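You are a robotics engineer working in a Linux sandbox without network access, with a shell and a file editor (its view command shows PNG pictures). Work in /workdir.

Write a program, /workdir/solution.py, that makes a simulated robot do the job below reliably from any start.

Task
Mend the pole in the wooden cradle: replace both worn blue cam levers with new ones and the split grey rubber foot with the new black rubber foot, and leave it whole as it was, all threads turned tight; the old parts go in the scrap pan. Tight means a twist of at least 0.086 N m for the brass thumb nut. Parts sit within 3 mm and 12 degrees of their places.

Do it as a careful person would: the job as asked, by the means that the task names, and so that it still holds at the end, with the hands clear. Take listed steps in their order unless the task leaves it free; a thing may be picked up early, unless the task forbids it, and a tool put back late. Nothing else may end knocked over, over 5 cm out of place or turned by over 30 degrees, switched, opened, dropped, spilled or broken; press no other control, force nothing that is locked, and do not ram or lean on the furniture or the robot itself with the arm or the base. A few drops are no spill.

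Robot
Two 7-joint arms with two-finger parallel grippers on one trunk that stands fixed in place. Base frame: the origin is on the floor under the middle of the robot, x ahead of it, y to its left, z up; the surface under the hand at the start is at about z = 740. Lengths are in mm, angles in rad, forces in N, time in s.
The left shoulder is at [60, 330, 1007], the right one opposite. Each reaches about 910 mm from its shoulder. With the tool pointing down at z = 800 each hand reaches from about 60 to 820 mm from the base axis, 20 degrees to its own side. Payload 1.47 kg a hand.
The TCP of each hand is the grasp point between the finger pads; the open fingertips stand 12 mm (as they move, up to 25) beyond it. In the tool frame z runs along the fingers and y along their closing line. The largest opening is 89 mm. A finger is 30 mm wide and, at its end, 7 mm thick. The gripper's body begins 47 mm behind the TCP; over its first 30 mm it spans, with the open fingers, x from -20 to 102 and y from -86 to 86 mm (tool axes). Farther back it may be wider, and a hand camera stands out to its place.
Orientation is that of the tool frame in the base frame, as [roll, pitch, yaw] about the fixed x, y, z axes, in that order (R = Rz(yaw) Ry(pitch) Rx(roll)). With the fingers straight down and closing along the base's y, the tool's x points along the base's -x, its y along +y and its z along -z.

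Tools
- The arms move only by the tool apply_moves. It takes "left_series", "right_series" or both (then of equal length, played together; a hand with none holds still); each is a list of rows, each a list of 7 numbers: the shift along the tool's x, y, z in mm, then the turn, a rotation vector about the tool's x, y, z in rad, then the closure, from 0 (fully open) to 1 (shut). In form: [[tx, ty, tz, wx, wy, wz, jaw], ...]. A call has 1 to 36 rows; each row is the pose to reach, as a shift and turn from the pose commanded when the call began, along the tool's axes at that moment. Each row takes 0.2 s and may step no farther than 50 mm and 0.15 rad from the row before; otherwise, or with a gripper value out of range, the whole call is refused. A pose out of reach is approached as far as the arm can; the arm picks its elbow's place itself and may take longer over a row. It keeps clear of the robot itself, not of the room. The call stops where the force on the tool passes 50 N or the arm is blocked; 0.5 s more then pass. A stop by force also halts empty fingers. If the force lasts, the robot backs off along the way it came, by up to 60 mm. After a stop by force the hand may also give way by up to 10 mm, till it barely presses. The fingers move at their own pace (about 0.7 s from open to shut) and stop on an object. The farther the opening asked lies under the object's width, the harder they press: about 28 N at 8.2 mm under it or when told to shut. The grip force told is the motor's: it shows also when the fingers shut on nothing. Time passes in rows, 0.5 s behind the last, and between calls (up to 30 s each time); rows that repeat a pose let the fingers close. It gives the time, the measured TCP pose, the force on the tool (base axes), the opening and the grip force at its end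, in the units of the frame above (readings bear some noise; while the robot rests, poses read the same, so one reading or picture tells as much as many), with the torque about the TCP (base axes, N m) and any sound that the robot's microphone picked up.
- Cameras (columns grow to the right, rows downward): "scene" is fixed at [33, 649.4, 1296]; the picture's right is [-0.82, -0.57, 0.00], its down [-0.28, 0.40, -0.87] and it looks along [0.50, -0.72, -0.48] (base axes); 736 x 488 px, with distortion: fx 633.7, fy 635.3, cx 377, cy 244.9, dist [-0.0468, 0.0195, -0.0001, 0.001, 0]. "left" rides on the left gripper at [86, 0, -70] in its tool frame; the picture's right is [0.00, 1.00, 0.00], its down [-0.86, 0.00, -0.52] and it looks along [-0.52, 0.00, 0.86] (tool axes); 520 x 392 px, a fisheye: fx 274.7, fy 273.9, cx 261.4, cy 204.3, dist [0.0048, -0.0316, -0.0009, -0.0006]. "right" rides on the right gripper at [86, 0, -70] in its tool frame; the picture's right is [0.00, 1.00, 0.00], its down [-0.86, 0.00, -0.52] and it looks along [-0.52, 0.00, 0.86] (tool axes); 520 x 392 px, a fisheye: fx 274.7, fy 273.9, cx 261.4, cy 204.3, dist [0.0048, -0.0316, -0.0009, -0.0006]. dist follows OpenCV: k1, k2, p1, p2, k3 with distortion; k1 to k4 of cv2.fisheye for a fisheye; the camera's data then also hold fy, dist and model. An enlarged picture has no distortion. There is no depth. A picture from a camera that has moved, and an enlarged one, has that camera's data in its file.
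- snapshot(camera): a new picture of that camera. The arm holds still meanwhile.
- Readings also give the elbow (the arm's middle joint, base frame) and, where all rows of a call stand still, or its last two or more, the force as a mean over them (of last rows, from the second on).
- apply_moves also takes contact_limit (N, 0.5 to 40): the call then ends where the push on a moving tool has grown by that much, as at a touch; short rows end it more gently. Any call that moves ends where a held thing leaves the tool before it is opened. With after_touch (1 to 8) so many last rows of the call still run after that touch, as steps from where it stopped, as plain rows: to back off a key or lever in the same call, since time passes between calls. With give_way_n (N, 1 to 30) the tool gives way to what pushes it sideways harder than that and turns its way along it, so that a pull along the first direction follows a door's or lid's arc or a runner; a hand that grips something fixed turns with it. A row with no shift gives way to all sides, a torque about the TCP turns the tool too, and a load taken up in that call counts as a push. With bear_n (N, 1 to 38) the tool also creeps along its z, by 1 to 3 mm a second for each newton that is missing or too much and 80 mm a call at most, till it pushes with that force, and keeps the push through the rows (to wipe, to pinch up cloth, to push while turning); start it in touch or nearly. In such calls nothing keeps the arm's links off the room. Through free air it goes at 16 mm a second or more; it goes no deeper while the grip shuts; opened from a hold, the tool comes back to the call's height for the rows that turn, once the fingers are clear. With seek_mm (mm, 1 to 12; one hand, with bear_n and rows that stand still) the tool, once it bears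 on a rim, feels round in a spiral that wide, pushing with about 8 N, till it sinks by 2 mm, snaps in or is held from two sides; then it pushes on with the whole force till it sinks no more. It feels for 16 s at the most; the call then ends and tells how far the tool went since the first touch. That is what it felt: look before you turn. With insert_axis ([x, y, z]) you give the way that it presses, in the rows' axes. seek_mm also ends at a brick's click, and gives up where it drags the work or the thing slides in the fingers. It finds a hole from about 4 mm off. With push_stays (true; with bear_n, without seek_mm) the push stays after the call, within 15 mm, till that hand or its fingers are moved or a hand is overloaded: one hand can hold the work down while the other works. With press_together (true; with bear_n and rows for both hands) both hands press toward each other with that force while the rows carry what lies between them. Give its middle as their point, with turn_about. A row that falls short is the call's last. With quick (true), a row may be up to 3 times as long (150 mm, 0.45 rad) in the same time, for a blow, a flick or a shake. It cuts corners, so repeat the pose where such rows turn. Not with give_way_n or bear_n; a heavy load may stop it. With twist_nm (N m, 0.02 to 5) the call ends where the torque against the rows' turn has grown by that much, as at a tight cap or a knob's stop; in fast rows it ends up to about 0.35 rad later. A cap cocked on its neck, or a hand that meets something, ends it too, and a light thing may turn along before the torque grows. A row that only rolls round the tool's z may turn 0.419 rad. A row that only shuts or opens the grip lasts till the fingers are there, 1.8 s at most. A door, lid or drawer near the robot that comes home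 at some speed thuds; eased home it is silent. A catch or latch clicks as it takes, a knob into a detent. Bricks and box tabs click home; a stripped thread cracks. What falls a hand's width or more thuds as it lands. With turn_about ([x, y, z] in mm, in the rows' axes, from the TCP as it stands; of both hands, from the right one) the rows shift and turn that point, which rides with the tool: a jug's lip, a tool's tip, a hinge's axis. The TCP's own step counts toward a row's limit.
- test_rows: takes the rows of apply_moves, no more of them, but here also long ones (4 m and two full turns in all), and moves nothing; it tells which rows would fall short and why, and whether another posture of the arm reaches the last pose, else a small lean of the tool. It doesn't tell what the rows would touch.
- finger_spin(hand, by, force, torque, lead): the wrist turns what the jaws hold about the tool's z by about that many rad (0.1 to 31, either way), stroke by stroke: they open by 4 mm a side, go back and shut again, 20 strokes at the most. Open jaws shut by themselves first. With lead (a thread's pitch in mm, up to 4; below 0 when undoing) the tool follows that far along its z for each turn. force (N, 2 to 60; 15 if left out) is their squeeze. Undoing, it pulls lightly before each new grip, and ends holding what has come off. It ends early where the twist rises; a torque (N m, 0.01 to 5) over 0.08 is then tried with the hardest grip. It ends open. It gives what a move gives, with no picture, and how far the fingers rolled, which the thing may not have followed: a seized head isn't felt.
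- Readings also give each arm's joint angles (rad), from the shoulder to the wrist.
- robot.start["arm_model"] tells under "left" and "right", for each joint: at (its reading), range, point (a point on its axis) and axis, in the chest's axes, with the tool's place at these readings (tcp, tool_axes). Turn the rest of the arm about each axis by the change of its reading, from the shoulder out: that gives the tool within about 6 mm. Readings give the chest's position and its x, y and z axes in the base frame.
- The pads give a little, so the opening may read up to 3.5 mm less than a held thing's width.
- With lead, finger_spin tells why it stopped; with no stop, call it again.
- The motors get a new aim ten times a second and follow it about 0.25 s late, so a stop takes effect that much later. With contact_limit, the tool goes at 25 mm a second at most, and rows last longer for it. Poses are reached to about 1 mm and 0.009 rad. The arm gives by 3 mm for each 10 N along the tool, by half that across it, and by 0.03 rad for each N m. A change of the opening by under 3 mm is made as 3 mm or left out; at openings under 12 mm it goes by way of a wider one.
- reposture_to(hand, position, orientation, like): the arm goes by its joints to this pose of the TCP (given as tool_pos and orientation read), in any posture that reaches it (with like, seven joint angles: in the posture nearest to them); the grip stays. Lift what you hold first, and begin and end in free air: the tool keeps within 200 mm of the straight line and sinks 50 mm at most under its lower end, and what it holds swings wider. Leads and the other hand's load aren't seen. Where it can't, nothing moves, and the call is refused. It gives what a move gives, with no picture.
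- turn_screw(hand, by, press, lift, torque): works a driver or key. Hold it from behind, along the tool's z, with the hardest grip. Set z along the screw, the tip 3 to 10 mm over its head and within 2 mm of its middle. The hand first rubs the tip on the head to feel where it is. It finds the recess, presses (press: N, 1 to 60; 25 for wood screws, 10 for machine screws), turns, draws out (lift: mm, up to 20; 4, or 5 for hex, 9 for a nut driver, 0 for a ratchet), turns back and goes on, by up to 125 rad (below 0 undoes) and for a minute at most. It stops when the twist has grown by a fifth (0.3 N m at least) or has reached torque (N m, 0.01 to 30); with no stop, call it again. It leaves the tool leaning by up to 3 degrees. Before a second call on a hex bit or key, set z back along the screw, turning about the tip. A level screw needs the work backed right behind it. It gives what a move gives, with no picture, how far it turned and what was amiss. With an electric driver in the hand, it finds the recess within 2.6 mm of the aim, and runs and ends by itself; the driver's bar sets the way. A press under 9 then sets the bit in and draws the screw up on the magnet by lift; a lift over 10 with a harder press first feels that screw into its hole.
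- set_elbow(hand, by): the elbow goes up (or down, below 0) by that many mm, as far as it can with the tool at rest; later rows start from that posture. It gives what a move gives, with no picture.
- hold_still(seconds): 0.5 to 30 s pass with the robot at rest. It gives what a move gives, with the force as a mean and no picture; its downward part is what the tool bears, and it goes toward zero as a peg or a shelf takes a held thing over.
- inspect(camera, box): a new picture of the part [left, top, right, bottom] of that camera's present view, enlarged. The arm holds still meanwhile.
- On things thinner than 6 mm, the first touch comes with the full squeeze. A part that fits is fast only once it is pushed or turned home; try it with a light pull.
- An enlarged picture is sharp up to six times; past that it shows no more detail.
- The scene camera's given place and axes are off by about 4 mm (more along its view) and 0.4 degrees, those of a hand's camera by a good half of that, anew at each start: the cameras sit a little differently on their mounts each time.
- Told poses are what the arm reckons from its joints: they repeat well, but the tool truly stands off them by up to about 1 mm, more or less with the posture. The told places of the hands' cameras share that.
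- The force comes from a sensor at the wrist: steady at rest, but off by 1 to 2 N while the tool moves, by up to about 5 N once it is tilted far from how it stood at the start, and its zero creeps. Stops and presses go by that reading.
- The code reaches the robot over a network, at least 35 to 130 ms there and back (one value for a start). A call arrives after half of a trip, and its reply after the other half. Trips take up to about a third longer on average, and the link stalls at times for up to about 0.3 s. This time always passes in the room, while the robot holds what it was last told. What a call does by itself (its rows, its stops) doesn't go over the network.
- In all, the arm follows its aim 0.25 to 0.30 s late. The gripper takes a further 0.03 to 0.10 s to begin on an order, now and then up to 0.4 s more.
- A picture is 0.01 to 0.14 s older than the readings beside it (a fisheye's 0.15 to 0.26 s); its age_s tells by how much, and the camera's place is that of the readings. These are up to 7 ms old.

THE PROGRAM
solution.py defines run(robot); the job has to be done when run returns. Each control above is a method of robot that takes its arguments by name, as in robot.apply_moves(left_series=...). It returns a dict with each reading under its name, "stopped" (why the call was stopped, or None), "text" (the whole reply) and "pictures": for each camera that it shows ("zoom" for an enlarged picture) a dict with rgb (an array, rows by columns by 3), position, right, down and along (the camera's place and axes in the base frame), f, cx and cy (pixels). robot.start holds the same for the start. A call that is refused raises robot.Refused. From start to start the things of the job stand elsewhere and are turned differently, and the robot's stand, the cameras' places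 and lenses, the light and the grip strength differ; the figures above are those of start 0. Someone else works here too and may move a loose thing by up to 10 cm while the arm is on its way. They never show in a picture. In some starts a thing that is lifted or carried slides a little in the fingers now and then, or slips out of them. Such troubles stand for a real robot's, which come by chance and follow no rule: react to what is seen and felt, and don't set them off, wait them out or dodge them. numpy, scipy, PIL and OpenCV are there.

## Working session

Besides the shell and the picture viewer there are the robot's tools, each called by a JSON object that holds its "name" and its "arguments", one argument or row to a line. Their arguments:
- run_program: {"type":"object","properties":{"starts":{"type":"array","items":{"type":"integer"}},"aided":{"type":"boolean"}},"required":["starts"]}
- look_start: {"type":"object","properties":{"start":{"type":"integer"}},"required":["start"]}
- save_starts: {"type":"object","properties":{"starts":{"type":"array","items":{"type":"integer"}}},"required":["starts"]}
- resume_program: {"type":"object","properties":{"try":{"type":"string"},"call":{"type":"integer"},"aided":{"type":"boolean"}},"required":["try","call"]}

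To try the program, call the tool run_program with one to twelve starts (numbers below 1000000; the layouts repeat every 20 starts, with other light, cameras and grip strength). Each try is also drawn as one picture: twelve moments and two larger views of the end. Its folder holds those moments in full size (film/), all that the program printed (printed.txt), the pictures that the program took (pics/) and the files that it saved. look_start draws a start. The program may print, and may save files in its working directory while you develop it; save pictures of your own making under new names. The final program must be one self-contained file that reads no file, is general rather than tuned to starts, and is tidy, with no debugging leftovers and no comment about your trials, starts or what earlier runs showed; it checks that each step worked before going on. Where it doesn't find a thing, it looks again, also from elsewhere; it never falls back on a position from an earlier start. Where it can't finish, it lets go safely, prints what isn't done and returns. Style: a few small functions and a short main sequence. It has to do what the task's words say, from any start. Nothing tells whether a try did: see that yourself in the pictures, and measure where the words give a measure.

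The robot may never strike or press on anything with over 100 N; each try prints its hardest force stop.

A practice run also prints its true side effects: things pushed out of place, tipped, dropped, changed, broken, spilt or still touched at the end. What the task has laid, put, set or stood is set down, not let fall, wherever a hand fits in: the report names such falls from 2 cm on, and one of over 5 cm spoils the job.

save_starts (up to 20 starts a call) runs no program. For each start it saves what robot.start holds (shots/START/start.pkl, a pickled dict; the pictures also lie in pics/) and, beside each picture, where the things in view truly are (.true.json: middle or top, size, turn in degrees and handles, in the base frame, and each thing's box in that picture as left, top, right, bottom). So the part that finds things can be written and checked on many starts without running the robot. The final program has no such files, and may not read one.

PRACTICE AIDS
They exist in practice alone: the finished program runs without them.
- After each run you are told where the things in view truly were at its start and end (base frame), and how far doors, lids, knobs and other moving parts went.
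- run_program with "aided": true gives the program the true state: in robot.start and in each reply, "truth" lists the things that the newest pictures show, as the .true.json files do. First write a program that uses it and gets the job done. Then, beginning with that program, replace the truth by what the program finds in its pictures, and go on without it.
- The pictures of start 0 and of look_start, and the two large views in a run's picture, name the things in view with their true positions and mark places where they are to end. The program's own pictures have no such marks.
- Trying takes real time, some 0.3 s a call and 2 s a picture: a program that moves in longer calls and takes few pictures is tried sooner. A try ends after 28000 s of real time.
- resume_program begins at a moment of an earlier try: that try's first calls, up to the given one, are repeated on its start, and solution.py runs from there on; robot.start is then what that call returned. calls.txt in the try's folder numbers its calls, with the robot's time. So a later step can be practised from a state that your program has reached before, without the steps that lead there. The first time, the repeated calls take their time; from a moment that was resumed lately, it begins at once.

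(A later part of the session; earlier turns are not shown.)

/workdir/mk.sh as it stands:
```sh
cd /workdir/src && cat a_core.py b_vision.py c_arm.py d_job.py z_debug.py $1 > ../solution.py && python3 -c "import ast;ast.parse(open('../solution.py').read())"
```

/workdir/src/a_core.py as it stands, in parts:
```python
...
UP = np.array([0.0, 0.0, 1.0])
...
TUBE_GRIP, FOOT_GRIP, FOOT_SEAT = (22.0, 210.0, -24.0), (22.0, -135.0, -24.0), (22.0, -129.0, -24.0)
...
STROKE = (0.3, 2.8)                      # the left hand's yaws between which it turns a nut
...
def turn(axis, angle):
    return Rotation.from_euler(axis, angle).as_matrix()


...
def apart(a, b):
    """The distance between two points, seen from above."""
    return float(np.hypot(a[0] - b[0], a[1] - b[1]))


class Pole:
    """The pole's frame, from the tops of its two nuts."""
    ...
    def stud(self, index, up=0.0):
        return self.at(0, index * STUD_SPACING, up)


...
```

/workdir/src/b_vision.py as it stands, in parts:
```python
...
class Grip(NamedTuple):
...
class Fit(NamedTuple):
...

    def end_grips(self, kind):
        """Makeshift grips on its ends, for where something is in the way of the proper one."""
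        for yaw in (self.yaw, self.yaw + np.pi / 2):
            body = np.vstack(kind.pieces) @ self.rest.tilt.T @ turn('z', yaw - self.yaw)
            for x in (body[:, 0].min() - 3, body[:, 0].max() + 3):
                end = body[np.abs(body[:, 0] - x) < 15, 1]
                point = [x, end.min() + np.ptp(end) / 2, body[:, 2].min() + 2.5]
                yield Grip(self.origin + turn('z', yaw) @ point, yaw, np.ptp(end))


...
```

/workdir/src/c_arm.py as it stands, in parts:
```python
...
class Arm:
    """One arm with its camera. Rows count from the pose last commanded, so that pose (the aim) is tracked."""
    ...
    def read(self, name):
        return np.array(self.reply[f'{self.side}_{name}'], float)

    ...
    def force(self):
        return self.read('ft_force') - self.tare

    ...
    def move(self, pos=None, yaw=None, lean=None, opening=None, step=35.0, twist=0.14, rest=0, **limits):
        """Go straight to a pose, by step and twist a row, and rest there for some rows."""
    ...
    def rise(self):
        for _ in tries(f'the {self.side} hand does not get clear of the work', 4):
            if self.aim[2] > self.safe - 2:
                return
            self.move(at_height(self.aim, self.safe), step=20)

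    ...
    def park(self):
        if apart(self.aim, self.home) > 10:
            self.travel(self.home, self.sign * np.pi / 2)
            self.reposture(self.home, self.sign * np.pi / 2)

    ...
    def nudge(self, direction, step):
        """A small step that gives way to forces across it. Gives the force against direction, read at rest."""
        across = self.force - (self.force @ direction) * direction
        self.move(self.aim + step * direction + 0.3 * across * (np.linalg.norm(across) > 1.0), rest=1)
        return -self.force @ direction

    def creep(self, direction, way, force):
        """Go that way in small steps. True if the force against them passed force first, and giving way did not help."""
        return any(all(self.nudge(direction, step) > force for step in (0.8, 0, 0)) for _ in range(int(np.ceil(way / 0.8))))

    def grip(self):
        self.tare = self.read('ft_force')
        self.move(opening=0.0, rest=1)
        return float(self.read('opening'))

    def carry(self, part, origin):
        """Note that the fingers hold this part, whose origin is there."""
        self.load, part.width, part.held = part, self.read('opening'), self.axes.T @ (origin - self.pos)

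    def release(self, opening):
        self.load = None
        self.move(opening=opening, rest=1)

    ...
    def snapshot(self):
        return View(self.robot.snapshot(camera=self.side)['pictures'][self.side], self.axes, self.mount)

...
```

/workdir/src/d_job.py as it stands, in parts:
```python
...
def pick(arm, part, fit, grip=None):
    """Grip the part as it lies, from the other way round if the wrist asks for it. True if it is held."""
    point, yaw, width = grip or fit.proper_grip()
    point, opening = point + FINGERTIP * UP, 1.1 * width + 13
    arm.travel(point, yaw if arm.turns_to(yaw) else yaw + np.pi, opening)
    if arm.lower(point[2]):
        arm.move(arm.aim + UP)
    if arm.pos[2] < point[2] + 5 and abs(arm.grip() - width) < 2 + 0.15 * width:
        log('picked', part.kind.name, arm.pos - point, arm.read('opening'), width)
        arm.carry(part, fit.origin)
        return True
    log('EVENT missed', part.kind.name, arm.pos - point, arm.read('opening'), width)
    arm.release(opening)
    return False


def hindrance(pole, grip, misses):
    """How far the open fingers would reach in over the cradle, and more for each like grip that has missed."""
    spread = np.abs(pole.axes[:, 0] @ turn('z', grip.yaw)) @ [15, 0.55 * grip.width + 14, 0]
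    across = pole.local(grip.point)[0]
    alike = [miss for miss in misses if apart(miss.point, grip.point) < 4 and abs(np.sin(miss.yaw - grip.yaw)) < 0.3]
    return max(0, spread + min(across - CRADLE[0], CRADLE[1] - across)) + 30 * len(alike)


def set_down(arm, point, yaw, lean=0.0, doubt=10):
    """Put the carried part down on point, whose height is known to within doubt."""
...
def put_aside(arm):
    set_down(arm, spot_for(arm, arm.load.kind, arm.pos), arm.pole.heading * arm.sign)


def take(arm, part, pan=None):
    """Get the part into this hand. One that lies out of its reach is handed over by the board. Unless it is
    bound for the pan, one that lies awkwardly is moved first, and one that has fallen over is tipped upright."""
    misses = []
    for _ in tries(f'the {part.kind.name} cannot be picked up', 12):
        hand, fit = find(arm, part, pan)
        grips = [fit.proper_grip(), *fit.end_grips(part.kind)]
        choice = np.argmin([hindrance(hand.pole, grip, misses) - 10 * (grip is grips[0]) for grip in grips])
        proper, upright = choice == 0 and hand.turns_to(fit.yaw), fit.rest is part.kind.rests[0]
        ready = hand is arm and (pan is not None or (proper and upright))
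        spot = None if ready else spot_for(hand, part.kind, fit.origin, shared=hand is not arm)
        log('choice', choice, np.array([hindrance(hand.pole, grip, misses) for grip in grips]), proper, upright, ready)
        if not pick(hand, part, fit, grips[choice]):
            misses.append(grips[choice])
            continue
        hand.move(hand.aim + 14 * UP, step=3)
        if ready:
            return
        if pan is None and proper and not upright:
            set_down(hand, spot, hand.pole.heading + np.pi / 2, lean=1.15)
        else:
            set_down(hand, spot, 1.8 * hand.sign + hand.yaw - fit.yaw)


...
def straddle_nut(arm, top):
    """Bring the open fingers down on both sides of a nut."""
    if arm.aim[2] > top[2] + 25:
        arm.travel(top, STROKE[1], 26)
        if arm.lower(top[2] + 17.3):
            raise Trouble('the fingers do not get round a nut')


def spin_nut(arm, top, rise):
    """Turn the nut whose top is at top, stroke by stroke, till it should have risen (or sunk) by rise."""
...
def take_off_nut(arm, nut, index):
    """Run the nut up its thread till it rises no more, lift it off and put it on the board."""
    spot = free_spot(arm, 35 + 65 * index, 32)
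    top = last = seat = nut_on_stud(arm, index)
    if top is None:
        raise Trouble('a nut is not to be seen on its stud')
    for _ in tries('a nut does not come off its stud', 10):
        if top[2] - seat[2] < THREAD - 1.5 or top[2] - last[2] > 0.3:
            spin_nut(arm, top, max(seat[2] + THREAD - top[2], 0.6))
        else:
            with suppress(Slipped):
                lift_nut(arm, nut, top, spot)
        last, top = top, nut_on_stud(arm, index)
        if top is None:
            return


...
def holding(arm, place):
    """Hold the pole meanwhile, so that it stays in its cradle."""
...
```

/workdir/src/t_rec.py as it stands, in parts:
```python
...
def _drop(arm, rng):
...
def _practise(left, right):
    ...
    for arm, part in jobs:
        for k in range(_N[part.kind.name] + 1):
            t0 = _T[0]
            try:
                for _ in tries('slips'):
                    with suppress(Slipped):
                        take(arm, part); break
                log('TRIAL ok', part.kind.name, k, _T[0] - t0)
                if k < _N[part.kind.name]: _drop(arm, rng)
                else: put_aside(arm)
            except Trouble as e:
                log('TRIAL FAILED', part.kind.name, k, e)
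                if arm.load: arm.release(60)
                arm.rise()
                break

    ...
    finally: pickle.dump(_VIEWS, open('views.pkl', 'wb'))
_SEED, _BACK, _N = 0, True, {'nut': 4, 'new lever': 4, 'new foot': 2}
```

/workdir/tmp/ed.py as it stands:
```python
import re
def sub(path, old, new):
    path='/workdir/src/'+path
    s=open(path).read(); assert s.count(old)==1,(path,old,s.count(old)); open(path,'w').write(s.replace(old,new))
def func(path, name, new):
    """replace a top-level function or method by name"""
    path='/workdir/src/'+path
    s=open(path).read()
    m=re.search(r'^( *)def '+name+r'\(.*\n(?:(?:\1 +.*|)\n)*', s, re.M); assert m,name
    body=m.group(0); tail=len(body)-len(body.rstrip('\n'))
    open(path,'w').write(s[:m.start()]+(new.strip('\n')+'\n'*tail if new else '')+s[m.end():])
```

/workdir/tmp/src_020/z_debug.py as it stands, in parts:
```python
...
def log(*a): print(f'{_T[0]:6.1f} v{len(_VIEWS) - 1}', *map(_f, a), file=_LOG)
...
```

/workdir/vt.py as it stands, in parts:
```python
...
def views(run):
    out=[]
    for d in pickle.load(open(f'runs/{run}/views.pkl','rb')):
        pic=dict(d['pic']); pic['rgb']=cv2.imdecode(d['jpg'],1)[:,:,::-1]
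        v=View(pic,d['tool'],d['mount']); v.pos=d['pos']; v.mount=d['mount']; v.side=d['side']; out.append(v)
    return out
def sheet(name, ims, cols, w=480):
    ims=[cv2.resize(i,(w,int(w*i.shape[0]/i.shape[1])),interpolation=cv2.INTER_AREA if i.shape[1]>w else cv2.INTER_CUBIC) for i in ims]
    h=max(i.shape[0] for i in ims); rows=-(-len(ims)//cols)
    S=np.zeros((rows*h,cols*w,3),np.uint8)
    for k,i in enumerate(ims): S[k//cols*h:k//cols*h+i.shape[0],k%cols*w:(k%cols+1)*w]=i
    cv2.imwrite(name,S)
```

```bash
cd /workdir && for s in 46 72; do grep -v '~' runs/021_start$s/log.txt | grep -E "nut pulled|nut lifted|TRIAL|FAILED|EVENT|over stud" | cut -c1-110; echo; done; awk '$1>281 && $1<306' runs/021_start61/log.txt | grep -vE ' (ring|meeting) ' | sed 's/ J .*//' | cut -c1-110; grep -nE ' 28[0-9]\.| 29[01]\.' runs/021_start61/calls.txt | cut -c1-100; cat src/t_twist.py | head -20
```

```text
 204.9 v19 nut pulled [-0.1 0.0 -0.7]
 213.5 v19 nut lifted [0.2 0.1 -0.6]
 276.1 v26 over stud miss [0.4 0.5 5.4] depth 5.36 [-0.7 0.3 2.6]
 290.1 v29 nut pulled [0.3 0.2 -1.6]
 298.8 v29 nut lifted [0.1 0.6 -1.2]
 338.5 v32 TRIAL back [436.5 46.7 814.9]
 526.2 v84 TRIAL FAILED nut 0 the nut is nowhere to be seen
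 558.5 v87 TRIAL ok new lever 0 32.30
 591.5 v90 TRIAL ok new lever 1 28.10
 624.5 v93 TRIAL ok new lever 2 27.60
 627.2 v93 EVENT left [389.9 80.4 864.9] None stopped in row 4 (left hand): the held thing left the tool; the 
 627.2 v93 EVENT SLIPPED new lever [-46.4 34.9 54.8]
 627.2 v93 TRIAL FAILED new lever 2 a part slipped out of the fingers
 656.7 v96 TRIAL ok new foot 0 29.50
 716.5 v104 EVENT missed new foot [0.5 0.3 2.1] [27.2] 36.00
 734.6 v107 EVENT missed new foot [0.2 -0.0 35.3] [33.6] 19
 800.2 v114 TRIAL ok new foot 1 137.70
 849.7 v121 EVENT missed new foot [0.4 -0.2 7.4] [34.0] 19
 879.1 v125 EVENT missed new foot [0.2 0.8 1.8] [13.1] 18.20
 908.4 v129 EVENT missed new foot [-0.5 0.0 10.7] [38.8] 23.80
 940.2 v133 EVENT missed new foot [0.2 0.7 2.0] [27.2] 36.00
 965.2 v137 EVENT missed new foot [0.3 0.2 9.0] [52.8] 36.00
 985.9 v140 EVENT missed new foot [0.1 0.4 7.3] [34.0] 19
1015.4 v144 EVENT missed new foot [-1.4 0.3 2.0] [13.1] 18.20
1044.4 v148 EVENT missed new foot [0.4 0.2 10.5] [38.8] 23.80
1076.2 v152 EVENT missed new foot [0.4 0.2 1.9] [27.2] 36.00
1101.3 v156 EVENT missed new foot [0.5 -0.4 8.8] [52.8] 36.00
1121.8 v159 EVENT missed new foot [0.1 -0.0 7.6] [34.0] 19
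1167.0 v163 TRIAL FAILED new foot 2 the new foot cannot be picked up

 197.7 v19 nut pulled [0.1 0.2 0.0]
 206.1 v19 nut lifted [0.1 0.0 -0.1]
 267.2 v26 over stud miss [0.2 0.2 5.1] depth 5.12 [0.4 -1.3 3.4]
 280.6 v29 nut pulled [0.6 0.5 -1.2]
 289.0 v29 nut lifted [0.1 0.7 -1.3]
 328.9 v32 TRIAL back [586.5 -3.1 815.4]
 552.4 v93 TRIAL FAILED nut 0 the nut is nowhere to be seen
 585.8 v96 TRIAL ok new lever 0 33.40
 654.4 v104 EVENT missed new lever [0.2 -0.0 19.9] [22.3] 9.00
 678.8 v108 EVENT missed new lever [0.8 -0.2 22.7] [69.9] 52
 708.9 v112 EVENT missed new lever [0.6 -0.2 20.6] [69.9] 52.00
 741.4 v116 EVENT missed new lever [0.1 -0.5 19.4] [22.9] 9.00
 765.8 v120 EVENT missed new lever [1.0 -0.7 27.9] [69.6] 52.00
 797.1 v124 EVENT missed new lever [-0.1 -0.5 34.9] [32.8] 18.00
 821.6 v128 EVENT missed new lever [0.4 -0.4 23.0] [70.5] 52
 852.0 v132 EVENT missed new lever [1.3 0.2 20.4] [70.5] 52.00
 884.3 v136 EVENT missed new lever [0.2 -0.4 18.7] [22.3] 9.00
 909.1 v140 EVENT missed new lever [-0.8 -0.4 27.6] [69.9] 52.00
 941.1 v144 EVENT missed new lever [0.0 -0.4 35.2] [32.8] 18.00
 966.4 v148 EVENT missed new lever [0.2 0.2 23.1] [70.5] 52
 967.4 v148 TRIAL FAILED new lever 1 the new lever cannot be picked up
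 999.5 v151 TRIAL ok new foot 0 30.70
1050.5 v159 EVENT missed new foot [-0.3 0.2 0.3] [26.1] 36.00
1073.5 v163 EVENT missed new foot [-0.2 -0.0 0.1] [12.8] 18.20
1107.6 v167 EVENT missed new foot [0.1 -0.2 34.4] [33.6] 19
1133.5 v171 EVENT missed new foot [-0.4 -0.2 41.8] [38.9] 23.80
1166.0 v175 EVENT missed new foot [-0.3 8.0 3.9] [27.3] 36.00
1193.9 v179 EVENT missed new foot [-0.1 0.1 0.5] [26.7] 36.00
1230.2 v183 EVENT missed new foot [-0.4 0.3 0.5] [12.8] 18.20
1254.8 v187 EVENT missed new foot [-0.1 0.2 25.7] [33.6] 19
1278.8 v191 EVENT missed new foot [0.2 -0.2 28.4] [38.9] 23.80
1308.6 v195 EVENT missed new foot [0.7 1.3 0.3] [26.1] 36.00
1333.9 v199 EVENT missed new foot [0.4 0.3 0.1] [26.1] 36.00
1357.0 v203 EVENT missed new foot [0.2 -0.2 0.6] [12.8] 18.20
1358.5 v203 TRIAL FAILED new foot 1 the new foot cannot be picked up

 282.7   ~l [637.2 144.9 833.4] e [0.0 0.5 2.4] y 2.80 F [-0.2 0.1 0.0] op 26.0 2  
 284.6   ~l [637.4 144.7 831.4] e [0.2 0.3 0.4] y 4.00 F [-0.4 0.1 -0.2] op 26.0 6  
 286.8   ~l [637.5 144.0 832.0] e [0.3 -0.4 1.0] y 2.20 F [-0.2 -0.2 -0.2] op 26.0 7  
 289.1   ~l [637.1 144.5 831.6] e [-0.1 0.1 0.6] y 0.40 F [-0.3 0.1 -0.3] op 26.0 7  
 289.1 v29 measured 2.73 [0.0 -0.2 4.9]
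 290.3   ~l [637.1 145.9 832.4] e [-0.1 0.3 0.0] y 0.30 F [-0.1 0.0 0.0] op 26.0 2  
 291.6   ~l [637.1 145.9 832.4] e [-0.1 0.3 0.0] y 0.30 F [-0.2 -0.1 0.1] op 15.9 2  
 292.7   ~l [637.1 146.0 832.9] e [-0.1 0.4 -0.3] y 0.30 F [-0.1 -0.1 0.0] op 15.9 2  
 293.8   ~l [637.3 146.1 833.7] e [0.1 0.5 -0.3] y 0.30 F [0.0 0.0 0.0] op 15.9 2  
 294.9   ~l [637.2 146.2 834.5] e [0.0 0.6 -0.3] y 0.30 F [0.1 0.3 -0.1] op 15.9 2  
 295.9   ~l [637.4 146.2 835.5] e [0.2 0.6 -0.1] y 0.30 F [-0.1 0.4 -1.2] op 15.9 2  
 295.9 v29 nut pulled [0.0 0.4 -1.2]
 299.4   ~l [637.5 145.5 836.1] e [0.3 -0.1 0.5] y 2.80 F [0.1 0.2 -0.7] op 15.6 14  
 300.5   ~l [637.5 145.5 836.6] e [0.3 -0.1 0.2] y 2.80 F [0.1 0.0 -1.2] op 15.6 2  
 301.6   ~l [637.8 145.4 837.1] e [0.6 -0.2 -0.1] y 2.80 F [0.0 0.4 -1.3] op 15.6 2  
 302.7   ~l [637.8 145.7 837.5] e [0.6 0.1 -0.5] y 2.80 F [-0.1 0.7 -1.8] op 15.6 2  
 303.8   ~l [637.7 146.0 838.8] e [0.5 0.4 0.0] y 2.80 F [-0.1 0.5 -1.8] op 15.6 2  
 304.9   ~l [637.8 145.8 838.9] e [0.6 0.2 -0.7] y 2.80 F [-0.3 0.5 -1.9] op 15.6 2  
 304.9 v29 nut lifted [-0.2 0.5 -1.9]
 305.9   ~l [637.8 145.7 838.6] e [0.6 0.1 -0.2] y 2.80 F [-0.3 0.3 -1.3] op 15.6 2  
150:150 281.0 s apply_moves
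151:151 282.7 s apply_moves
152:152 284.6 s apply_moves
153:153 284.7 s inspect
154:154 286.8 s apply_moves
155:155 286.9 s inspect
156:156 289.1 s apply_moves
157:157 289.2 s inspect
158:158 290.3 s apply_moves
159:159 291.6 s apply_moves

def run(robot):
    left, right = Arm(robot, 'left'), Arm(robot, 'right')
    left.get_ready(); right.get_ready()
    T = sorted([np.array(t['centre']) for t in robot.start['truth'] if 'nut' in t['name']], key=lambda p: p[1])
    sightings, nuts = calibrate(left, np.array([at_height(p, 811) for p in T]), True)
    arm = left; top = nuts[0]
    def ny():
        t = robot.snapshot(camera='left')['truth']
        return [x['yaw'] for x in t if 'nut' in x['name'] and apart(x['centre'], top) < 10]
    def tz(): return float(arm.read('wrist_torque')[2])
    def fy(): return wrap(bearing(arm.axes[:, 1]) - np.pi / 2)
    arm.travel(top, 1.0, 26); arm.settle(top + 29 * UP); arm.lower(top[2] + 17.0, 3.0)
    arm.move(rest=2); log('zero', tz(), ny(), [k for k in arm.reply if k.startswith('left')])
    arm.grip(); log('grip', tz(), arm.read('grasp_force'), ny())
    for k in range(10):
        arm.move(yaw=arm.yaw + 0.05, rest=1); log('undo', fy(), tz(), ny() if k % 2 else '')
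    arm.move(yaw=2.5, rest=1); log('undone', fy(), tz(), ny())
    arm.release(26); arm.move(yaw=2.8, rest=1); arm.grip()
    stopped = arm.move(yaw=0.3, twist=0.07, twist_nm=0.11); log('twist', stopped, fy(), tz(), ny(), arm.reply['stopped'])
```

```bash
cd /workdir && cat > src/t_back.py <<'E'


def _pull(arm, top, way=7, force=4.0):
    arm.move(top + 17.3 * UP, STROKE[0], opening=26, twist=0.4, rest=1)
    arm.grip()
    for k in range(int(way / 0.8)):
        f = arm.nudge(UP, 0.8)
        if f > force: break
    print('pulled', (arm.pos - top)[2] - 17.3, arm.force.round(1), arm.read('opening'), _nut(arm, top))
    free = arm.force[2] > -1.0
    if not free:
        arm.move(top + 17.3 * UP, step=1); arm.release(26)
    return free
def _nut(arm, top):
    t = arm.robot.snapshot(camera='left').get('truth', [])
    return [(np.round(x['centre'], 1).tolist(), x['yaw']) for x in t if 'nut' in x['name'] and apart(x['centre'], top) < 10]
def run(robot):
    robot.start['pictures'] = {s: robot.snapshot(camera=s)['pictures'][s] for s in ('left', 'right')}
    robot.start.setdefault('arm_model', {s: {'point': [[60, 330 * k, 0]]} for s, k in (('left', 1), ('right', -1))})
    left, right = Arm(robot, 'left'), Arm(robot, 'right')
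    left.other, right.other = right, left
    left.pole = right.pole = Pole(np.array([[637.2, 145.7, 810.2], [637.0, 220.7, 810.2]])); left.safe = right.safe = 865
    left.opening = 26; right.aim = right.home
    top = left.pole.stud(0, 4.9)
    print(_nut(left, top))
    if _MODE == 0:
        spin_nut(left, top, -0.9); print('down', _nut(left, top))
        spin_nut(left, top - 0.9 * UP, 1.9); print('up', _nut(left, top))
        if _pull(left, top): return
        spin_nut(left, top, -2.5); print('down', _nut(left, top))
        spin_nut(left, top - 2.5 * UP, 3.5); print('up', _nut(left, top))
        if _pull(left, top): return
    if _MODE == 1:
        left.move(top + 17.3 * UP, 1.5, opening=26, twist=0.4, rest=1)
        r = robot.finger_spin(hand='left', by=-10, lead=-0.8); print(r['text'][:700]); print(_nut(left, top))
    if _MODE == 2:
        left.rise(); left.park()
        with holding(right, FOOT_GRIP):
            straddle_nut(left, top)
            _pull(left, top, 12, 8.0)
_MODE = 0
E
sh mk.sh t_back.py
```

```text
(no output)
```

{"name": "resume_program", "arguments": {
  "try": "021_start61",
  "call": 157,
  "aided": true
}}

```text
start 61: the program ran to its end; ended at 353 s after 34 calls; force stops 0; side effects: brass nut is still touched; picture: runs/022_start61/film.png
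truly, at the start (base frame, mm): white cam lever middle [560.0, 428.0, 770.0], turned -90.0 degrees; white cam lever middle [560.0, 328.0, 770.0], turned -90.0 degrees; brass thumb nut middle [636.0, 220.0, 805.0], turned -90.0 degrees; brass thumb nut middle [636.0, 145.0, 805.0], turned -90.0 degrees; black rubber foot middle [558.0, 110.0, 767.0], turned -90.0 degrees; worn blue cam lever middle [638.0, 238.0, 799.0], turned -90.0 degrees; worn blue cam lever middle [638.0, 163.0, 799.0], turned -90.0 degrees; split grey rubber foot middle [658.0, 16.0, 787.0], turned 180.0 degrees; scrap pan middle [611.0, -141.0, 773.0], turned 7.0 degrees
truly, at the end (base frame, mm): white cam lever middle [560.0, 428.0, 770.0], turned -90.0 degrees; white cam lever middle [560.0, 328.0, 770.0], turned -90.0 degrees; brass thumb nut middle [637.0, 220.0, 805.0], turned -90.0 degrees; brass thumb nut middle [637.0, 145.0, 816.0], turned -161.0 degrees; black rubber foot middle [558.0, 110.0, 767.0], turned -90.0 degrees; worn blue cam lever middle [639.0, 238.0, 799.0], turned -90.0 degrees; worn blue cam lever middle [638.0, 164.0, 797.0], turned -89.0 degrees; split grey rubber foot middle [659.0, 16.0, 787.0], turned 179.0 degrees; scrap pan middle [611.0, -141.0, 773.0], turned 7.0 degrees; pole service board middle [608.0, 240.0, 769.0], turned -90.0 degrees; teal hire pole middle [651.0, 335.0, 793.0], turned -90.0 degrees; pole leaflet middle [834.0, 326.0, 873.0], turned -88.0 degrees; green hiking shorts middle [679.0, -443.0, 773.0], its own corners (two of the hem, then the upper outer ends) [[631.0, -433.0, 741.0], [637.0, -550.0, 741.0], [746.0, -564.0, 745.0], [772.0, -415.0, 743.0]], the middle of its top edge [700.0, -519.0, 741.0], 19% lying open
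[([637.0, 145.0, 810.0], 115.0)]
down [([637.0, 145.0, 809.0], 45.0)]
up [([637.0, 145.0, 810.0], -161.0)]
pulled 6.499999999999954 [-0.2  0.  -0.3] 15.2 [([637.0, 145.0, 816.0], -161.0)]
```

```bash
cd /workdir && cat > tmp/e2.py <<'E'
exec(open('tmp/ed.py').read())
func('d_job.py','lift_nut','''
def lift_nut(arm, nut, top, spot):
    """Lift a loose nut and put it on spot. One that is caught on its thread is run in and out again instead."""
    straddle_nut(arm, top)
    arm.move(top + 17.3 * UP, STROKE[0], twist=0.4, rest=1)
    arm.grip()
    arm.carry(nut, top - 6 * UP)
    arm.creep(UP, 7, 4.0)
    log('nut lifted', arm.force)
    if arm.force[2] > -0.9:
        set_down(arm, spot, STROKE[0])
    else:
        arm.creep(-UP, 7, 0.0)
        arm.release(26)
        spin_nut(arm, top, -0.9)
        spin_nut(arm, top - 0.9 * UP, 1.9)
''')
E
python3 tmp/e2.py; grep -h "nut lifted" runs/01[6-9]*/log.txt runs/02[01]*/log.txt | awk '{print $NF}' | tr -d ']' | sort -n | uniq -c | tr '\n' ';'; echo
for s in 72 46; do grep -v '~' runs/021_start$s/log.txt | awk '$1>560' | grep -E "DROP|seen|choice|picked|set down" | cut -c1-100 | awk 'NR<16 || /foot/' | head -34; echo; done
```

```text
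      1 -2.1;      4 -1.9;      2 -1.8;      5 -1.6;      1 -1.4;      1 -1.3;      2 -1.2;      1 -0.6;      5 -0.5;      4 -0.4;      7 -0.3;      9 -0.2;      7 -0.1;      2 0.0;      2 0.1;      3 0.2;      1 0.4;
 566.1 v96 seen new lever 0.86 rest 0 [-77.4 182.6 -45.2] yaw -0.10
 566.1 v96 choice 0 [0.0 0.0 0.0 0.0 0.0] True True True
 584.2 v96 picked new lever [-0.5 -0.1 0.1] [5.5] 5.50
 590.7 v96 DROP new lever [0.4 -50.1 54.9]
 598.6 v99 seen new lever 0.22 rest 2 [13.8 -48.5 -58.3] yaw 1.71
 631.8 v103 seen new lever 0.72 rest 2 [-29.3 -33.2 -47.1] yaw -0.13
 644.8 v104 choice 4 [28.7 27.9 31.0 32.0 0.0] False False False
 663.7 v107 seen new lever 0.73 rest 2 [-29.2 -33.2 -47.0] yaw -0.13
 671.4 v108 choice 0 [28.8 28.1 31.1 32.1 30.0] True False False
 688.2 v111 seen new lever 0.73 rest 2 [-29.5 -32.7 -47.7] yaw -0.13
 701.4 v112 choice 1 [58.5 27.8 30.8 31.8 30.0] False False False
 718.2 v115 seen new lever 0.73 rest 2 [-29.5 -33.3 -46.6] yaw -0.13
 731.7 v116 choice 4 [58.5 57.7 30.8 31.8 30.0] False False False
 750.7 v119 seen new lever 0.73 rest 2 [-29.2 -33.0 -47.1] yaw -0.13
 758.5 v120 choice 2 [58.8 58.0 31.1 32.1 60.0] False False False
 983.6 v151 seen new foot 0.73 rest 0 [-78.1 -40.7 -46.8] yaw -3.08
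 997.9 v151 picked new foot [-0.0 0.7 2.1] [16.5] 19
1004.4 v151 DROP new foot [-60.3 139.5 55.7]
1011.7 v154 seen new foot 0.00 rest 0 [-60.3 139.5 -48.0] yaw 0.53
1029.8 v158 seen new foot 0.72 rest 0 [-28.8 152.4 -46.1] yaw -0.52
1060.6 v162 seen new foot 0.69 rest 0 [-29.0 151.4 -45.9] yaw -0.49
1091.5 v166 seen new foot 0.70 rest 0 [-30.4 152.7 -46.7] yaw -0.52
1117.2 v170 seen new foot 0.54 rest 0 [-28.1 151.0 -50.6] yaw -0.52
1143.1 v174 seen new foot 0.71 rest 0 [-30.0 152.5 -46.2] yaw -0.52
1176.1 v178 seen new foot 0.70 rest 0 [-30.4 158.8 -46.5] yaw -0.49
1212.0 v182 seen new foot 0.68 rest 0 [-31.9 156.7 -46.1] yaw -0.49
1239.7 v186 seen new foot 0.73 rest 0 [-33.3 157.9 -45.8] yaw -0.49
1263.7 v190 seen new foot 0.71 rest 0 [-33.4 157.9 -45.9] yaw -0.49
1287.7 v194 seen new foot 0.71 rest 0 [-33.4 158.0 -46.0] yaw -0.49
1318.7 v198 seen new foot 0.73 rest 0 [-33.3 158.2 -46.0] yaw -0.49
1344.0 v202 seen new foot 0.72 rest 0 [-33.5 158.0 -46.4] yaw -0.49
1358.5 v203 TRIAL FAILED new foot 1 the new foot cannot be picked up

 563.4 v87 DROP new lever [-35.2 -89.1 55.3]
 572.1 v90 seen new lever 0.95 rest 0 [-45.7 -100.9 -51.2] yaw 0.88
 572.1 v90 choice 0 [0.0 17.5 0.0 18.5 4.8] True True True
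 589.9 v90 picked new lever [-0.4 -0.2 0.4] [5.5] 5.50
 596.9 v90 DROP new lever [-28.0 141.1 55.0]
 604.5 v93 seen new lever 0.92 rest 0 [-45.6 130.0 -51.5] yaw -0.36
 604.5 v93 choice 0 [1.5 0.0 5.0 8.8 0.0] True True True
 622.9 v93 picked new lever [0.4 -0.1 -0.5] [5.5] 5.50
 641.3 v96 seen new foot 0.74 rest 0 [-77.6 -35.8 -45.3] yaw -3.13
 641.3 v96 choice 0 [0.0 0.0 0.0 0.0 0.0] True True True
 655.0 v96 picked new foot [0.9 0.1 0.9] [17.3] 19
 662.5 v96 DROP new foot [-43.6 183.4 55.3]
 669.9 v99 seen new foot 0.00 rest 0 [-43.6 183.4 -48.0] yaw -2.48
 695.0 v103 seen new foot 0.69 rest 0 [-21.8 163.6 -47.6] yaw -2.90
 703.4 v104 choice 3 [21.7 15.1 28.1 1.3 30.3] False True False
 726.8 v107 seen new foot 0.68 rest 0 [-21.1 164.4 -47.4] yaw -2.93
 744.1 v110 seen new foot 0.68 rest 0 [-21.2 164.5 -47.6] yaw -2.90
 764.2 v111 picked new foot [0.1 0.5 2.6] [13.7] 18.20
 785.5 v114 seen new foot 0.64 rest 0 [-73.9 125.3 -47.1] yaw 2.89
 798.6 v114 picked new foot [0.1 0.3 -0.3] [16.3] 19
 803.9 v114 DROP new foot [-98.5 118.1 55.4]
 812.2 v117 seen new foot 0.00 rest 0 [-98.5 118.1 -48.0] yaw 0.53
 836.8 v121 seen new foot 0.70 rest 0 [-70.6 97.6 -47.3] yaw 3.12
 859.6 v124 seen new foot 0.70 rest 0 [-70.7 97.7 -47.2] yaw 3.09
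 890.0 v128 seen new foot 0.69 rest 0 [-69.3 97.4 -47.1] yaw 3.09
 918.2 v132 seen new foot 0.70 rest 0 [-69.5 97.4 -47.4] yaw 3.09
 950.0 v136 seen new foot 0.70 rest 0 [-68.8 98.6 -47.3] yaw 3.09
 974.8 v140 seen new foot 0.71 rest 0 [-69.0 98.7 -46.9] yaw 3.09
 995.8 v143 seen new foot 0.70 rest 0 [-69.2 98.8 -47.4] yaw 3.09
1026.1 v147 seen new foot 0.70 rest 0 [-68.7 98.3 -47.1] yaw 3.12
1054.3 v151 seen new foot 0.70 rest 0 [-68.8 98.4 -47.3] yaw 3.09
1086.1 v155 seen new foot 0.68 rest 0 [-68.2 99.1 -47.3] yaw 3.09
1110.8 v159 seen new foot 0.69 rest 0 [-68.2 99.3 -47.2] yaw 3.09
1131.7 v162 seen new foot 0.70 rest 0 [-68.2 99.3 -47.2] yaw 3.09
```

```bash
cd /workdir && cat > tmp/v1.py <<'E'
exec(open('vt.py').read())
a=views('021_start72'); b=views('021_start46'); c=views('021_start61')
sheet('tmp/s1.png',[v.picture['rgb'][:,:,::-1] for v in (a[101],a[102],a[103],a[157],a[158],a[200],b[102],b[119],b[120],c[109],c[113],c[117])],4,390)
E
python3 tmp/v1.py
```

```text
(no output)
```

View /workdir/tmp/s1.png

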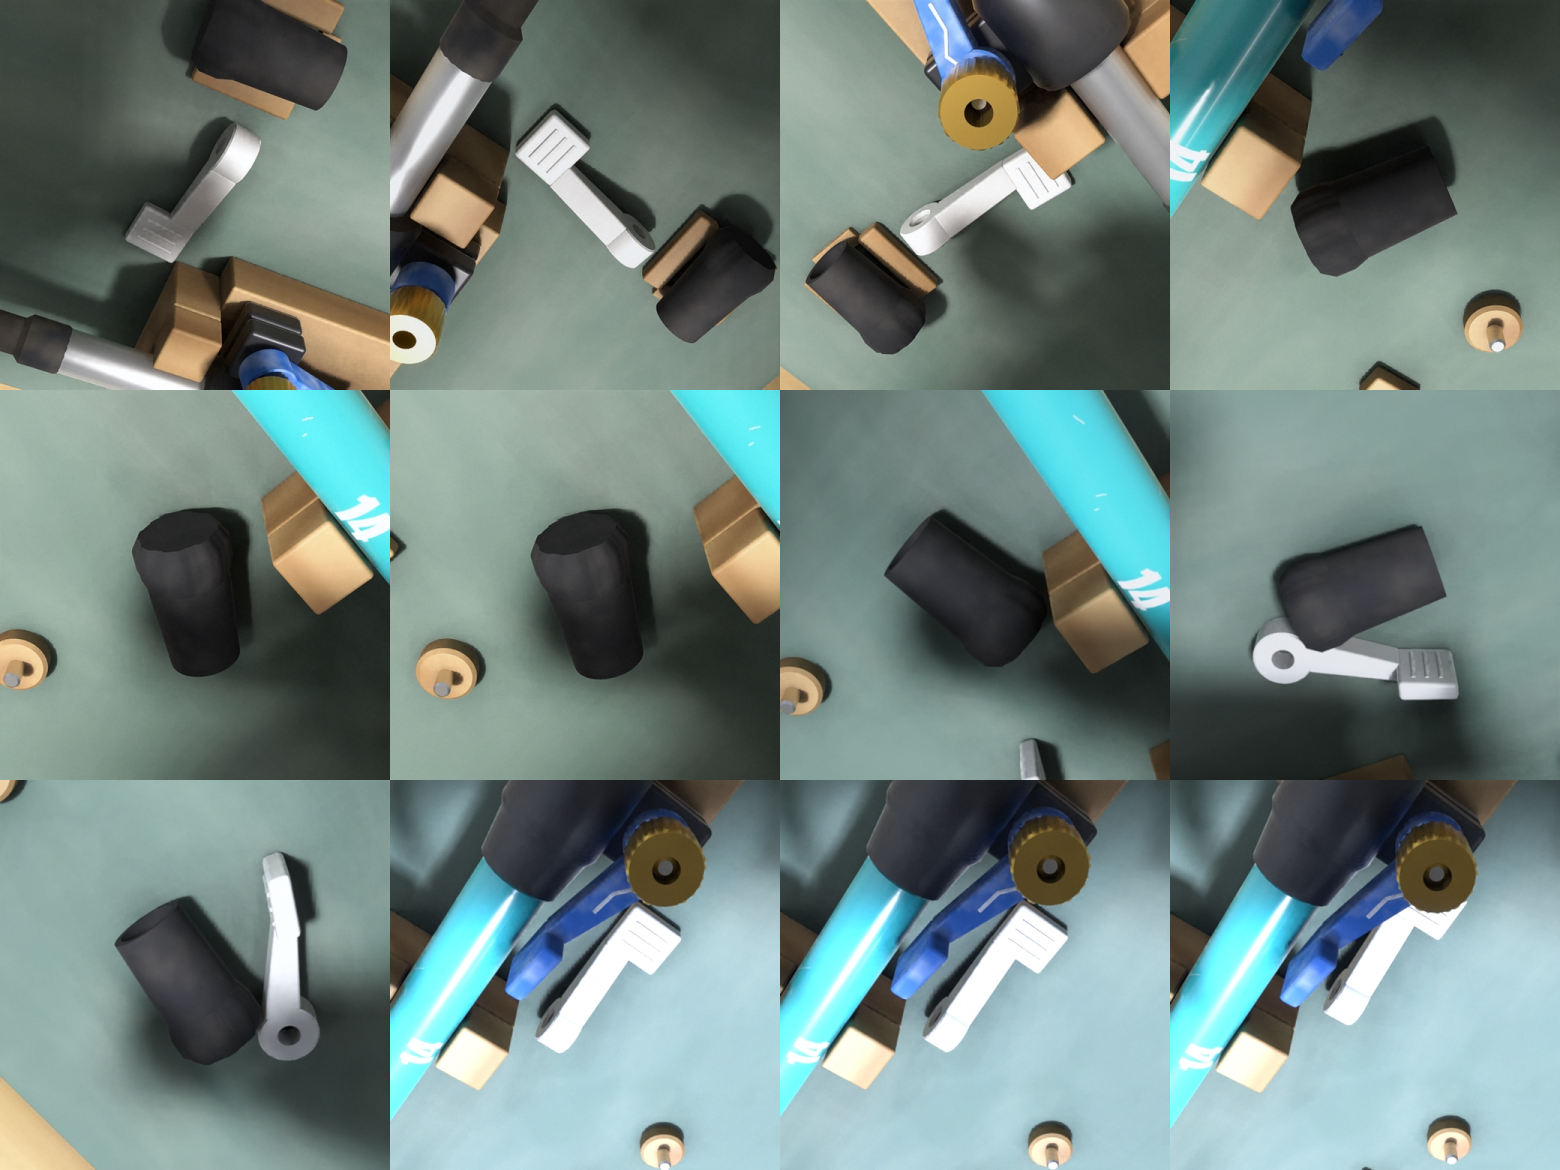

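```bash
cd /workdir && cat > tmp/e3.py <<'E'
exec(open('tmp/ed.py').read())
sub('b_vision.py','''    def end_grips(self, kind):
        """Makeshift grips on its ends, for where something is in the way of the proper one."""''','''    def makeshift_grips(self, kind):
        """Grips along and across it, from end to end, for where something is in the way of the proper one."""''')
sub('b_vision.py',"for x in (body[:, 0].min() - 3, body[:, 0].max() + 3):\n                end = body[np.abs(body[:, 0] - x) < 15, 1]\n                point = [x, end.min() + np.ptp(end) / 2, body[:, 2].min() + 2.5]\n                yield Grip(self.origin + turn('z', yaw) @ point, yaw, np.ptp(end))",
"for x in np.linspace(body[:, 0].min() - 3, body[:, 0].max() + 3, 4):\n                held = body[np.abs(body[:, 0] - x) < 15, 1]\n                point = [x, held.min() + np.ptp(held) / 2, body[:, 2].min() + 2.5]\n                yield Grip(self.origin + turn('z', yaw) @ point, yaw, np.ptp(held))")
sub('d_job.py','end_grips','makeshift_grips')
sub('d_job.py',"abs(arm.grip() - width) < 2 + 0.15 * width:","0.6 * width < arm.grip() < 1.15 * width + 2:")
sub('d_job.py',"cannot be picked up', 12)","cannot be picked up', 16)")
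sub('d_job.py',"+ 30 * len(alike)","+ 50 * len(alike)")
sub('d_job.py',"hindrance(hand.pole, grip, misses) - 10 * (grip is grips[0])","hindrance(hand.pole, grip, misses) + 0.2 * grip.width - 20 * (grip is grips[0])")
sub('t_rec.py',"_SEED, _BACK, _N = 0, True, {'nut': 4, 'new lever': 4, 'new foot': 2}","_SEED, _BACK, _N = 1, False, {'nut': 5, 'new lever': 5, 'new foot': 2}")
sub('t_rec.py',"""                if k < _N[part.kind.name]: _drop(arm, rng)
                else: put_aside(arm)
""","""                with suppress(Slipped):
                    if k < _N[part.kind.name]: _drop(arm, rng)
                    else: put_aside(arm)
""")
E
python3 tmp/e3.py; sh mk.sh t_rec.py; grep -v '~' runs/021_start61/log.txt | awk '$1>750 && $1<1180' | grep -E "DROP|seen|choice|picked|set down|EVENT" | cut -c1-100
```

```text
 750.1 v103 DROP new lever [-26.4 81.9 55.1]
 758.3 v106 seen new lever 0.00 rest 0 [-26.4 81.9 -48.0] yaw 2.62
 775.0 v110 seen new lever 0.77 rest 2 [-17.2 123.6 -48.0] yaw -1.57
 788.6 v111 choice 0 [3.9 0.0 20.4 17.2 16.8] False False False
 800.4 v111 EVENT missed new lever [-0.0 -0.1 13.1] [69.6] 52
 810.4 v114 seen new lever 0.78 rest 2 [-17.0 123.5 -47.9] yaw -1.57
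 818.5 v115 choice 1 [34.0 0.0 20.5 17.3 17.0] False False False
 832.1 v115 EVENT left [607.2 276.4 793.8] None stopped in row 1 (left hand): the held thing left th
 832.1 v115 EVENT missed new lever [3.8 7.3 11.6] [0.0] 52.00
 842.9 v118 seen new lever 0.64 rest 2 [-12.7 114.2 -48.0] yaw -1.54
 851.1 v119 choice 0 [9.5 2.0 25.9 22.9 20.8] False False False
 860.1 v119 EVENT missed new lever [-0.6 -3.3 49.7] [70.0] 52
 869.6 v122 seen new lever 0.59 rest 2 [-12.6 114.1 -47.6] yaw -1.54
 878.1 v123 choice 1 [39.6 2.1 26.1 23.0 21.0] False False False
 891.4 v123 picked new lever [-0.9 -0.7 0.0] [52.0] 52.00
 905.0 v123 set down [-0.7 -0.5 0.3]
 915.4 v126 seen new lever 0.75 rest 2 [-69.2 114.5 -47.7] yaw 0.23
 924.1 v127 choice 0 [0.0 0.0 0.0 0.0 0.0] True False False
 936.0 v127 picked new lever [-0.2 -0.2 0.3] [52.0] 52
 952.5 v127 set down [-0.2 0.0 -0.3]
 964.7 v130 seen new lever 0.81 rest 0 [-74.7 60.6 -51.1] yaw -0.00
 964.7 v130 choice 0 [0.0 0.0 0.0 0.0 0.0] True True True
 982.0 v130 picked new lever [-0.1 -0.4 -0.1] [5.6] 5.50
 998.2 v131 set down [-0.2 -0.1 -3.0]
1016.8 v134 seen new foot 0.73 rest 0 [-78.0 -39.8 -45.5] yaw 3.14
1016.8 v134 choice 0 [0.0 0.0 0.0 0.0 0.0] True True True
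1031.0 v134 picked new foot [0.7 -0.1 1.0] [16.8] 19
1037.7 v134 DROP new foot [-60.0 -83.6 55.3]
1046.1 v137 seen new foot 0.38 rest 0 [-39.5 -66.3 -46.0] yaw -0.65
1073.9 v141 seen new foot 0.73 rest 0 [-37.5 -63.2 -45.9] yaw -0.62
1082.8 v142 choice 0 [9.0 0.0 20.5 21.5 0.0] False True False
1094.5 v142 picked new foot [0.2 0.4 0.1] [16.4] 19
1106.7 v142 set down [-0.1 0.3 21.6]
1116.9 v145 seen new foot 0.46 rest 1 [-88.4 -93.2 -36.3] yaw 1.57
1120.1 v146 choice 0 [0.0 0.0 0.0 0.0 0.0] True False False
1133.0 v146 picked new foot [-0.2 0.2 0.4] [16.4] 19
1146.2 v146 set down [-0.1 0.5 8.1]
1158.2 v149 seen new foot 0.71 rest 0 [-37.1 -97.2 -45.1] yaw 1.54
1158.2 v149 choice 0 [0.0 14.6 0.0 12.6 11.7] True True True
1172.5 v149 picked new foot [-0.0 -0.6 0.2] [16.4] 19
```

{"name": "run_program", "arguments": {
  "starts": [63,48,74,95]
}}

```text
start 63: the program ran to its end; ended at 1135 s after 553 calls; force stops 0; side effects: none; picture: runs/023_start63/film.png
truly, at the start (base frame, mm): white cam lever middle [460.0, 228.0, 770.0], turned -90.0 degrees; white cam lever middle [460.0, 128.0, 770.0], turned -90.0 degrees; brass thumb nut middle [536.0, 20.0, 805.0], turned -90.0 degrees; brass thumb nut middle [536.0, -55.0, 805.0], turned -90.0 degrees; black rubber foot middle [458.0, -90.0, 767.0], turned -90.0 degrees; worn blue cam lever middle [538.0, 38.0, 799.0], turned -90.0 degrees; worn blue cam lever middle [538.0, -37.0, 799.0], turned -90.0 degrees; split grey rubber foot middle [558.0, -184.0, 787.0], turned 180.0 degrees; scrap pan middle [469.0, -354.0, 773.0], turned 8.0 degrees; teal hire pole middle [550.0, 135.0, 793.0], turned -90.0 degrees; pole service board middle [508.0, 40.0, 769.0], turned -90.0 degrees
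truly, at the end (base frame, mm): white cam lever middle [460.0, 228.0, 770.0], turned -90.0 degrees; white cam lever middle [459.0, 26.0, 764.0], turned -84.0 degrees; brass thumb nut middle [537.0, 21.0, 805.0], turned -90.0 degrees; brass thumb nut middle [468.0, -156.0, 761.0], turned -8.0 degrees; black rubber foot middle [496.0, 91.0, 765.0], turned -180.0 degrees; worn blue cam lever middle [539.0, 39.0, 799.0], turned -90.0 degrees; worn blue cam lever middle [536.0, -35.0, 797.0], turned -82.0 degrees; split grey rubber foot middle [559.0, -183.0, 787.0], turned 179.0 degrees; scrap pan middle [469.0, -354.0, 773.0], turned 8.0 degrees; pole service board middle [508.0, 40.0, 769.0], turned -90.0 degrees; teal hire pole middle [550.0, 136.0, 793.0], turned -90.0 degrees; pole leaflet middle [878.0, 101.0, 873.0], turned -72.0 degrees

start 48: the program ran to its end; ended at 1061 s after 532 calls; force stops 0; side effects: none; picture: runs/023_start48/film.png
truly, at the start (base frame, mm): white cam lever middle [510.0, 378.0, 770.0], turned -90.0 degrees; white cam lever middle [510.0, 278.0, 770.0], turned -90.0 degrees; brass thumb nut middle [586.0, 170.0, 805.0], turned -90.0 degrees; brass thumb nut middle [586.0, 95.0, 805.0], turned -90.0 degrees; black rubber foot middle [508.0, 60.0, 767.0], turned -90.0 degrees; worn blue cam lever middle [588.0, 188.0, 799.0], turned -90.0 degrees; worn blue cam lever middle [588.0, 113.0, 799.0], turned -90.0 degrees; split grey rubber foot middle [608.0, -34.0, 787.0], turned 180.0 degrees; scrap pan middle [486.0, -157.0, 773.0], turned -41.0 degrees; pole service board middle [558.0, 190.0, 769.0], turned -90.0 degrees; teal hire pole middle [601.0, 285.0, 793.0], turned -90.0 degrees
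truly, at the end (base frame, mm): white cam lever middle [510.0, 378.0, 770.0], turned -90.0 degrees; white cam lever middle [496.0, -18.0, 764.0], turned -39.0 degrees; brass thumb nut middle [586.0, 171.0, 805.0], turned -90.0 degrees; brass thumb nut middle [516.0, 143.0, 761.0], turned -168.0 degrees; black rubber foot middle [528.0, 8.0, 765.0], turned -18.0 degrees; worn blue cam lever middle [588.0, 189.0, 799.0], turned -90.0 degrees; worn blue cam lever middle [588.0, 114.0, 797.0], turned -90.0 degrees; split grey rubber foot middle [607.0, -34.0, 787.0], turned 179.0 degrees; scrap pan middle [486.0, -157.0, 773.0], turned -41.0 degrees; pole service board middle [558.0, 190.0, 769.0], turned -90.0 degrees; teal hire pole middle [600.0, 285.0, 793.0], turned -90.0 degrees

start 74: the program ran to its end; ended at 1423 s after 773 calls; force stops 0; side effects: none; picture: runs/023_start74/film.png
truly, at the start (base frame, mm): white cam lever middle [510.0, 228.0, 770.0], turned -90.0 degrees; white cam lever middle [510.0, 128.0, 770.0], turned -90.0 degrees; brass thumb nut middle [586.0, 20.0, 805.0], turned -90.0 degrees; brass thumb nut middle [586.0, -55.0, 805.0], turned -90.0 degrees; black rubber foot middle [508.0, -90.0, 767.0], turned -90.0 degrees; worn blue cam lever middle [588.0, 38.0, 799.0], turned -90.0 degrees; worn blue cam lever middle [588.0, -37.0, 799.0], turned -90.0 degrees; split grey rubber foot middle [608.0, -184.0, 787.0], turned 180.0 degrees; scrap pan middle [456.0, -387.0, 773.0], turned 18.0 degrees; teal hire pole middle [600.0, 135.0, 793.0], turned -90.0 degrees; pole service board middle [558.0, 40.0, 769.0], turned -90.0 degrees
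truly, at the end (base frame, mm): white cam lever middle [510.0, 228.0, 770.0], turned -90.0 degrees; white cam lever middle [539.0, 75.0, 764.0], turned -89.0 degrees; brass thumb nut middle [587.0, 21.0, 805.0], turned -90.0 degrees; brass thumb nut middle [610.0, 56.0, 804.0], turned 150.0 degrees; black rubber foot middle [497.0, 60.0, 765.0], turned 5.0 degrees; worn blue cam lever middle [589.0, 39.0, 799.0], turned -90.0 degrees; worn blue cam lever middle [588.0, -35.0, 797.0], turned -88.0 degrees; split grey rubber foot middle [609.0, -183.0, 787.0], turned 179.0 degrees; scrap pan middle [456.0, -387.0, 773.0], turned 18.0 degrees; pole service board middle [558.0, 40.0, 769.0], turned -90.0 degrees; teal hire pole middle [600.0, 136.0, 793.0], turned -90.0 degrees; pole leaflet middle [854.0, 65.0, 873.0], turned -72.0 degrees

start 95: the program ran to its end; ended at 1501 s after 749 calls; force stops 0; side effects: none; picture: runs/023_start95/film.png
truly, at the start (base frame, mm): white cam lever middle [460.0, 228.0, 770.0], turned -90.0 degrees; white cam lever middle [460.0, 128.0, 770.0], turned -90.0 degrees; brass thumb nut middle [536.0, 20.0, 805.0], turned -90.0 degrees; brass thumb nut middle [536.0, -55.0, 805.0], turned -90.0 degrees; black rubber foot middle [458.0, -90.0, 767.0], turned -90.0 degrees; worn blue cam lever middle [538.0, 38.0, 799.0], turned -90.0 degrees; worn blue cam lever middle [538.0, -37.0, 799.0], turned -90.0 degrees; split grey rubber foot middle [558.0, -184.0, 787.0], turned 180.0 degrees; scrap pan middle [444.0, -304.0, 773.0], turned -21.0 degrees; teal hire pole middle [550.0, 135.0, 793.0], turned -90.0 degrees; pole service board middle [508.0, 40.0, 769.0], turned -90.0 degrees; pole leaflet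 middle [777.0, 106.0, 873.0], turned -90.0 degrees
truly, at the end (base frame, mm): white cam lever middle [457.0, 230.0, 770.0], turned -94.0 degrees; white cam lever middle [463.0, -18.0, 764.0], turned -84.0 degrees; brass thumb nut middle [532.0, 23.0, 805.0], turned -90.0 degrees; brass thumb nut middle [527.0, 3.0, 780.0], turned 6.0 degrees; black rubber foot middle [467.0, 69.0, 765.0], turned -2.0 degrees; worn blue cam lever middle [534.0, 41.0, 799.0], turned -90.0 degrees; worn blue cam lever middle [533.0, -34.0, 797.0], turned -84.0 degrees; scrap pan middle [443.0, -301.0, 773.0], turned -21.0 degrees; pole service board middle [504.0, 43.0, 769.0], turned -90.0 degrees; teal hire pole middle [546.0, 138.0, 793.0], turned -90.0 degrees; pole leaflet middle [777.0, 106.0, 873.0], turned -90.0 degrees
```

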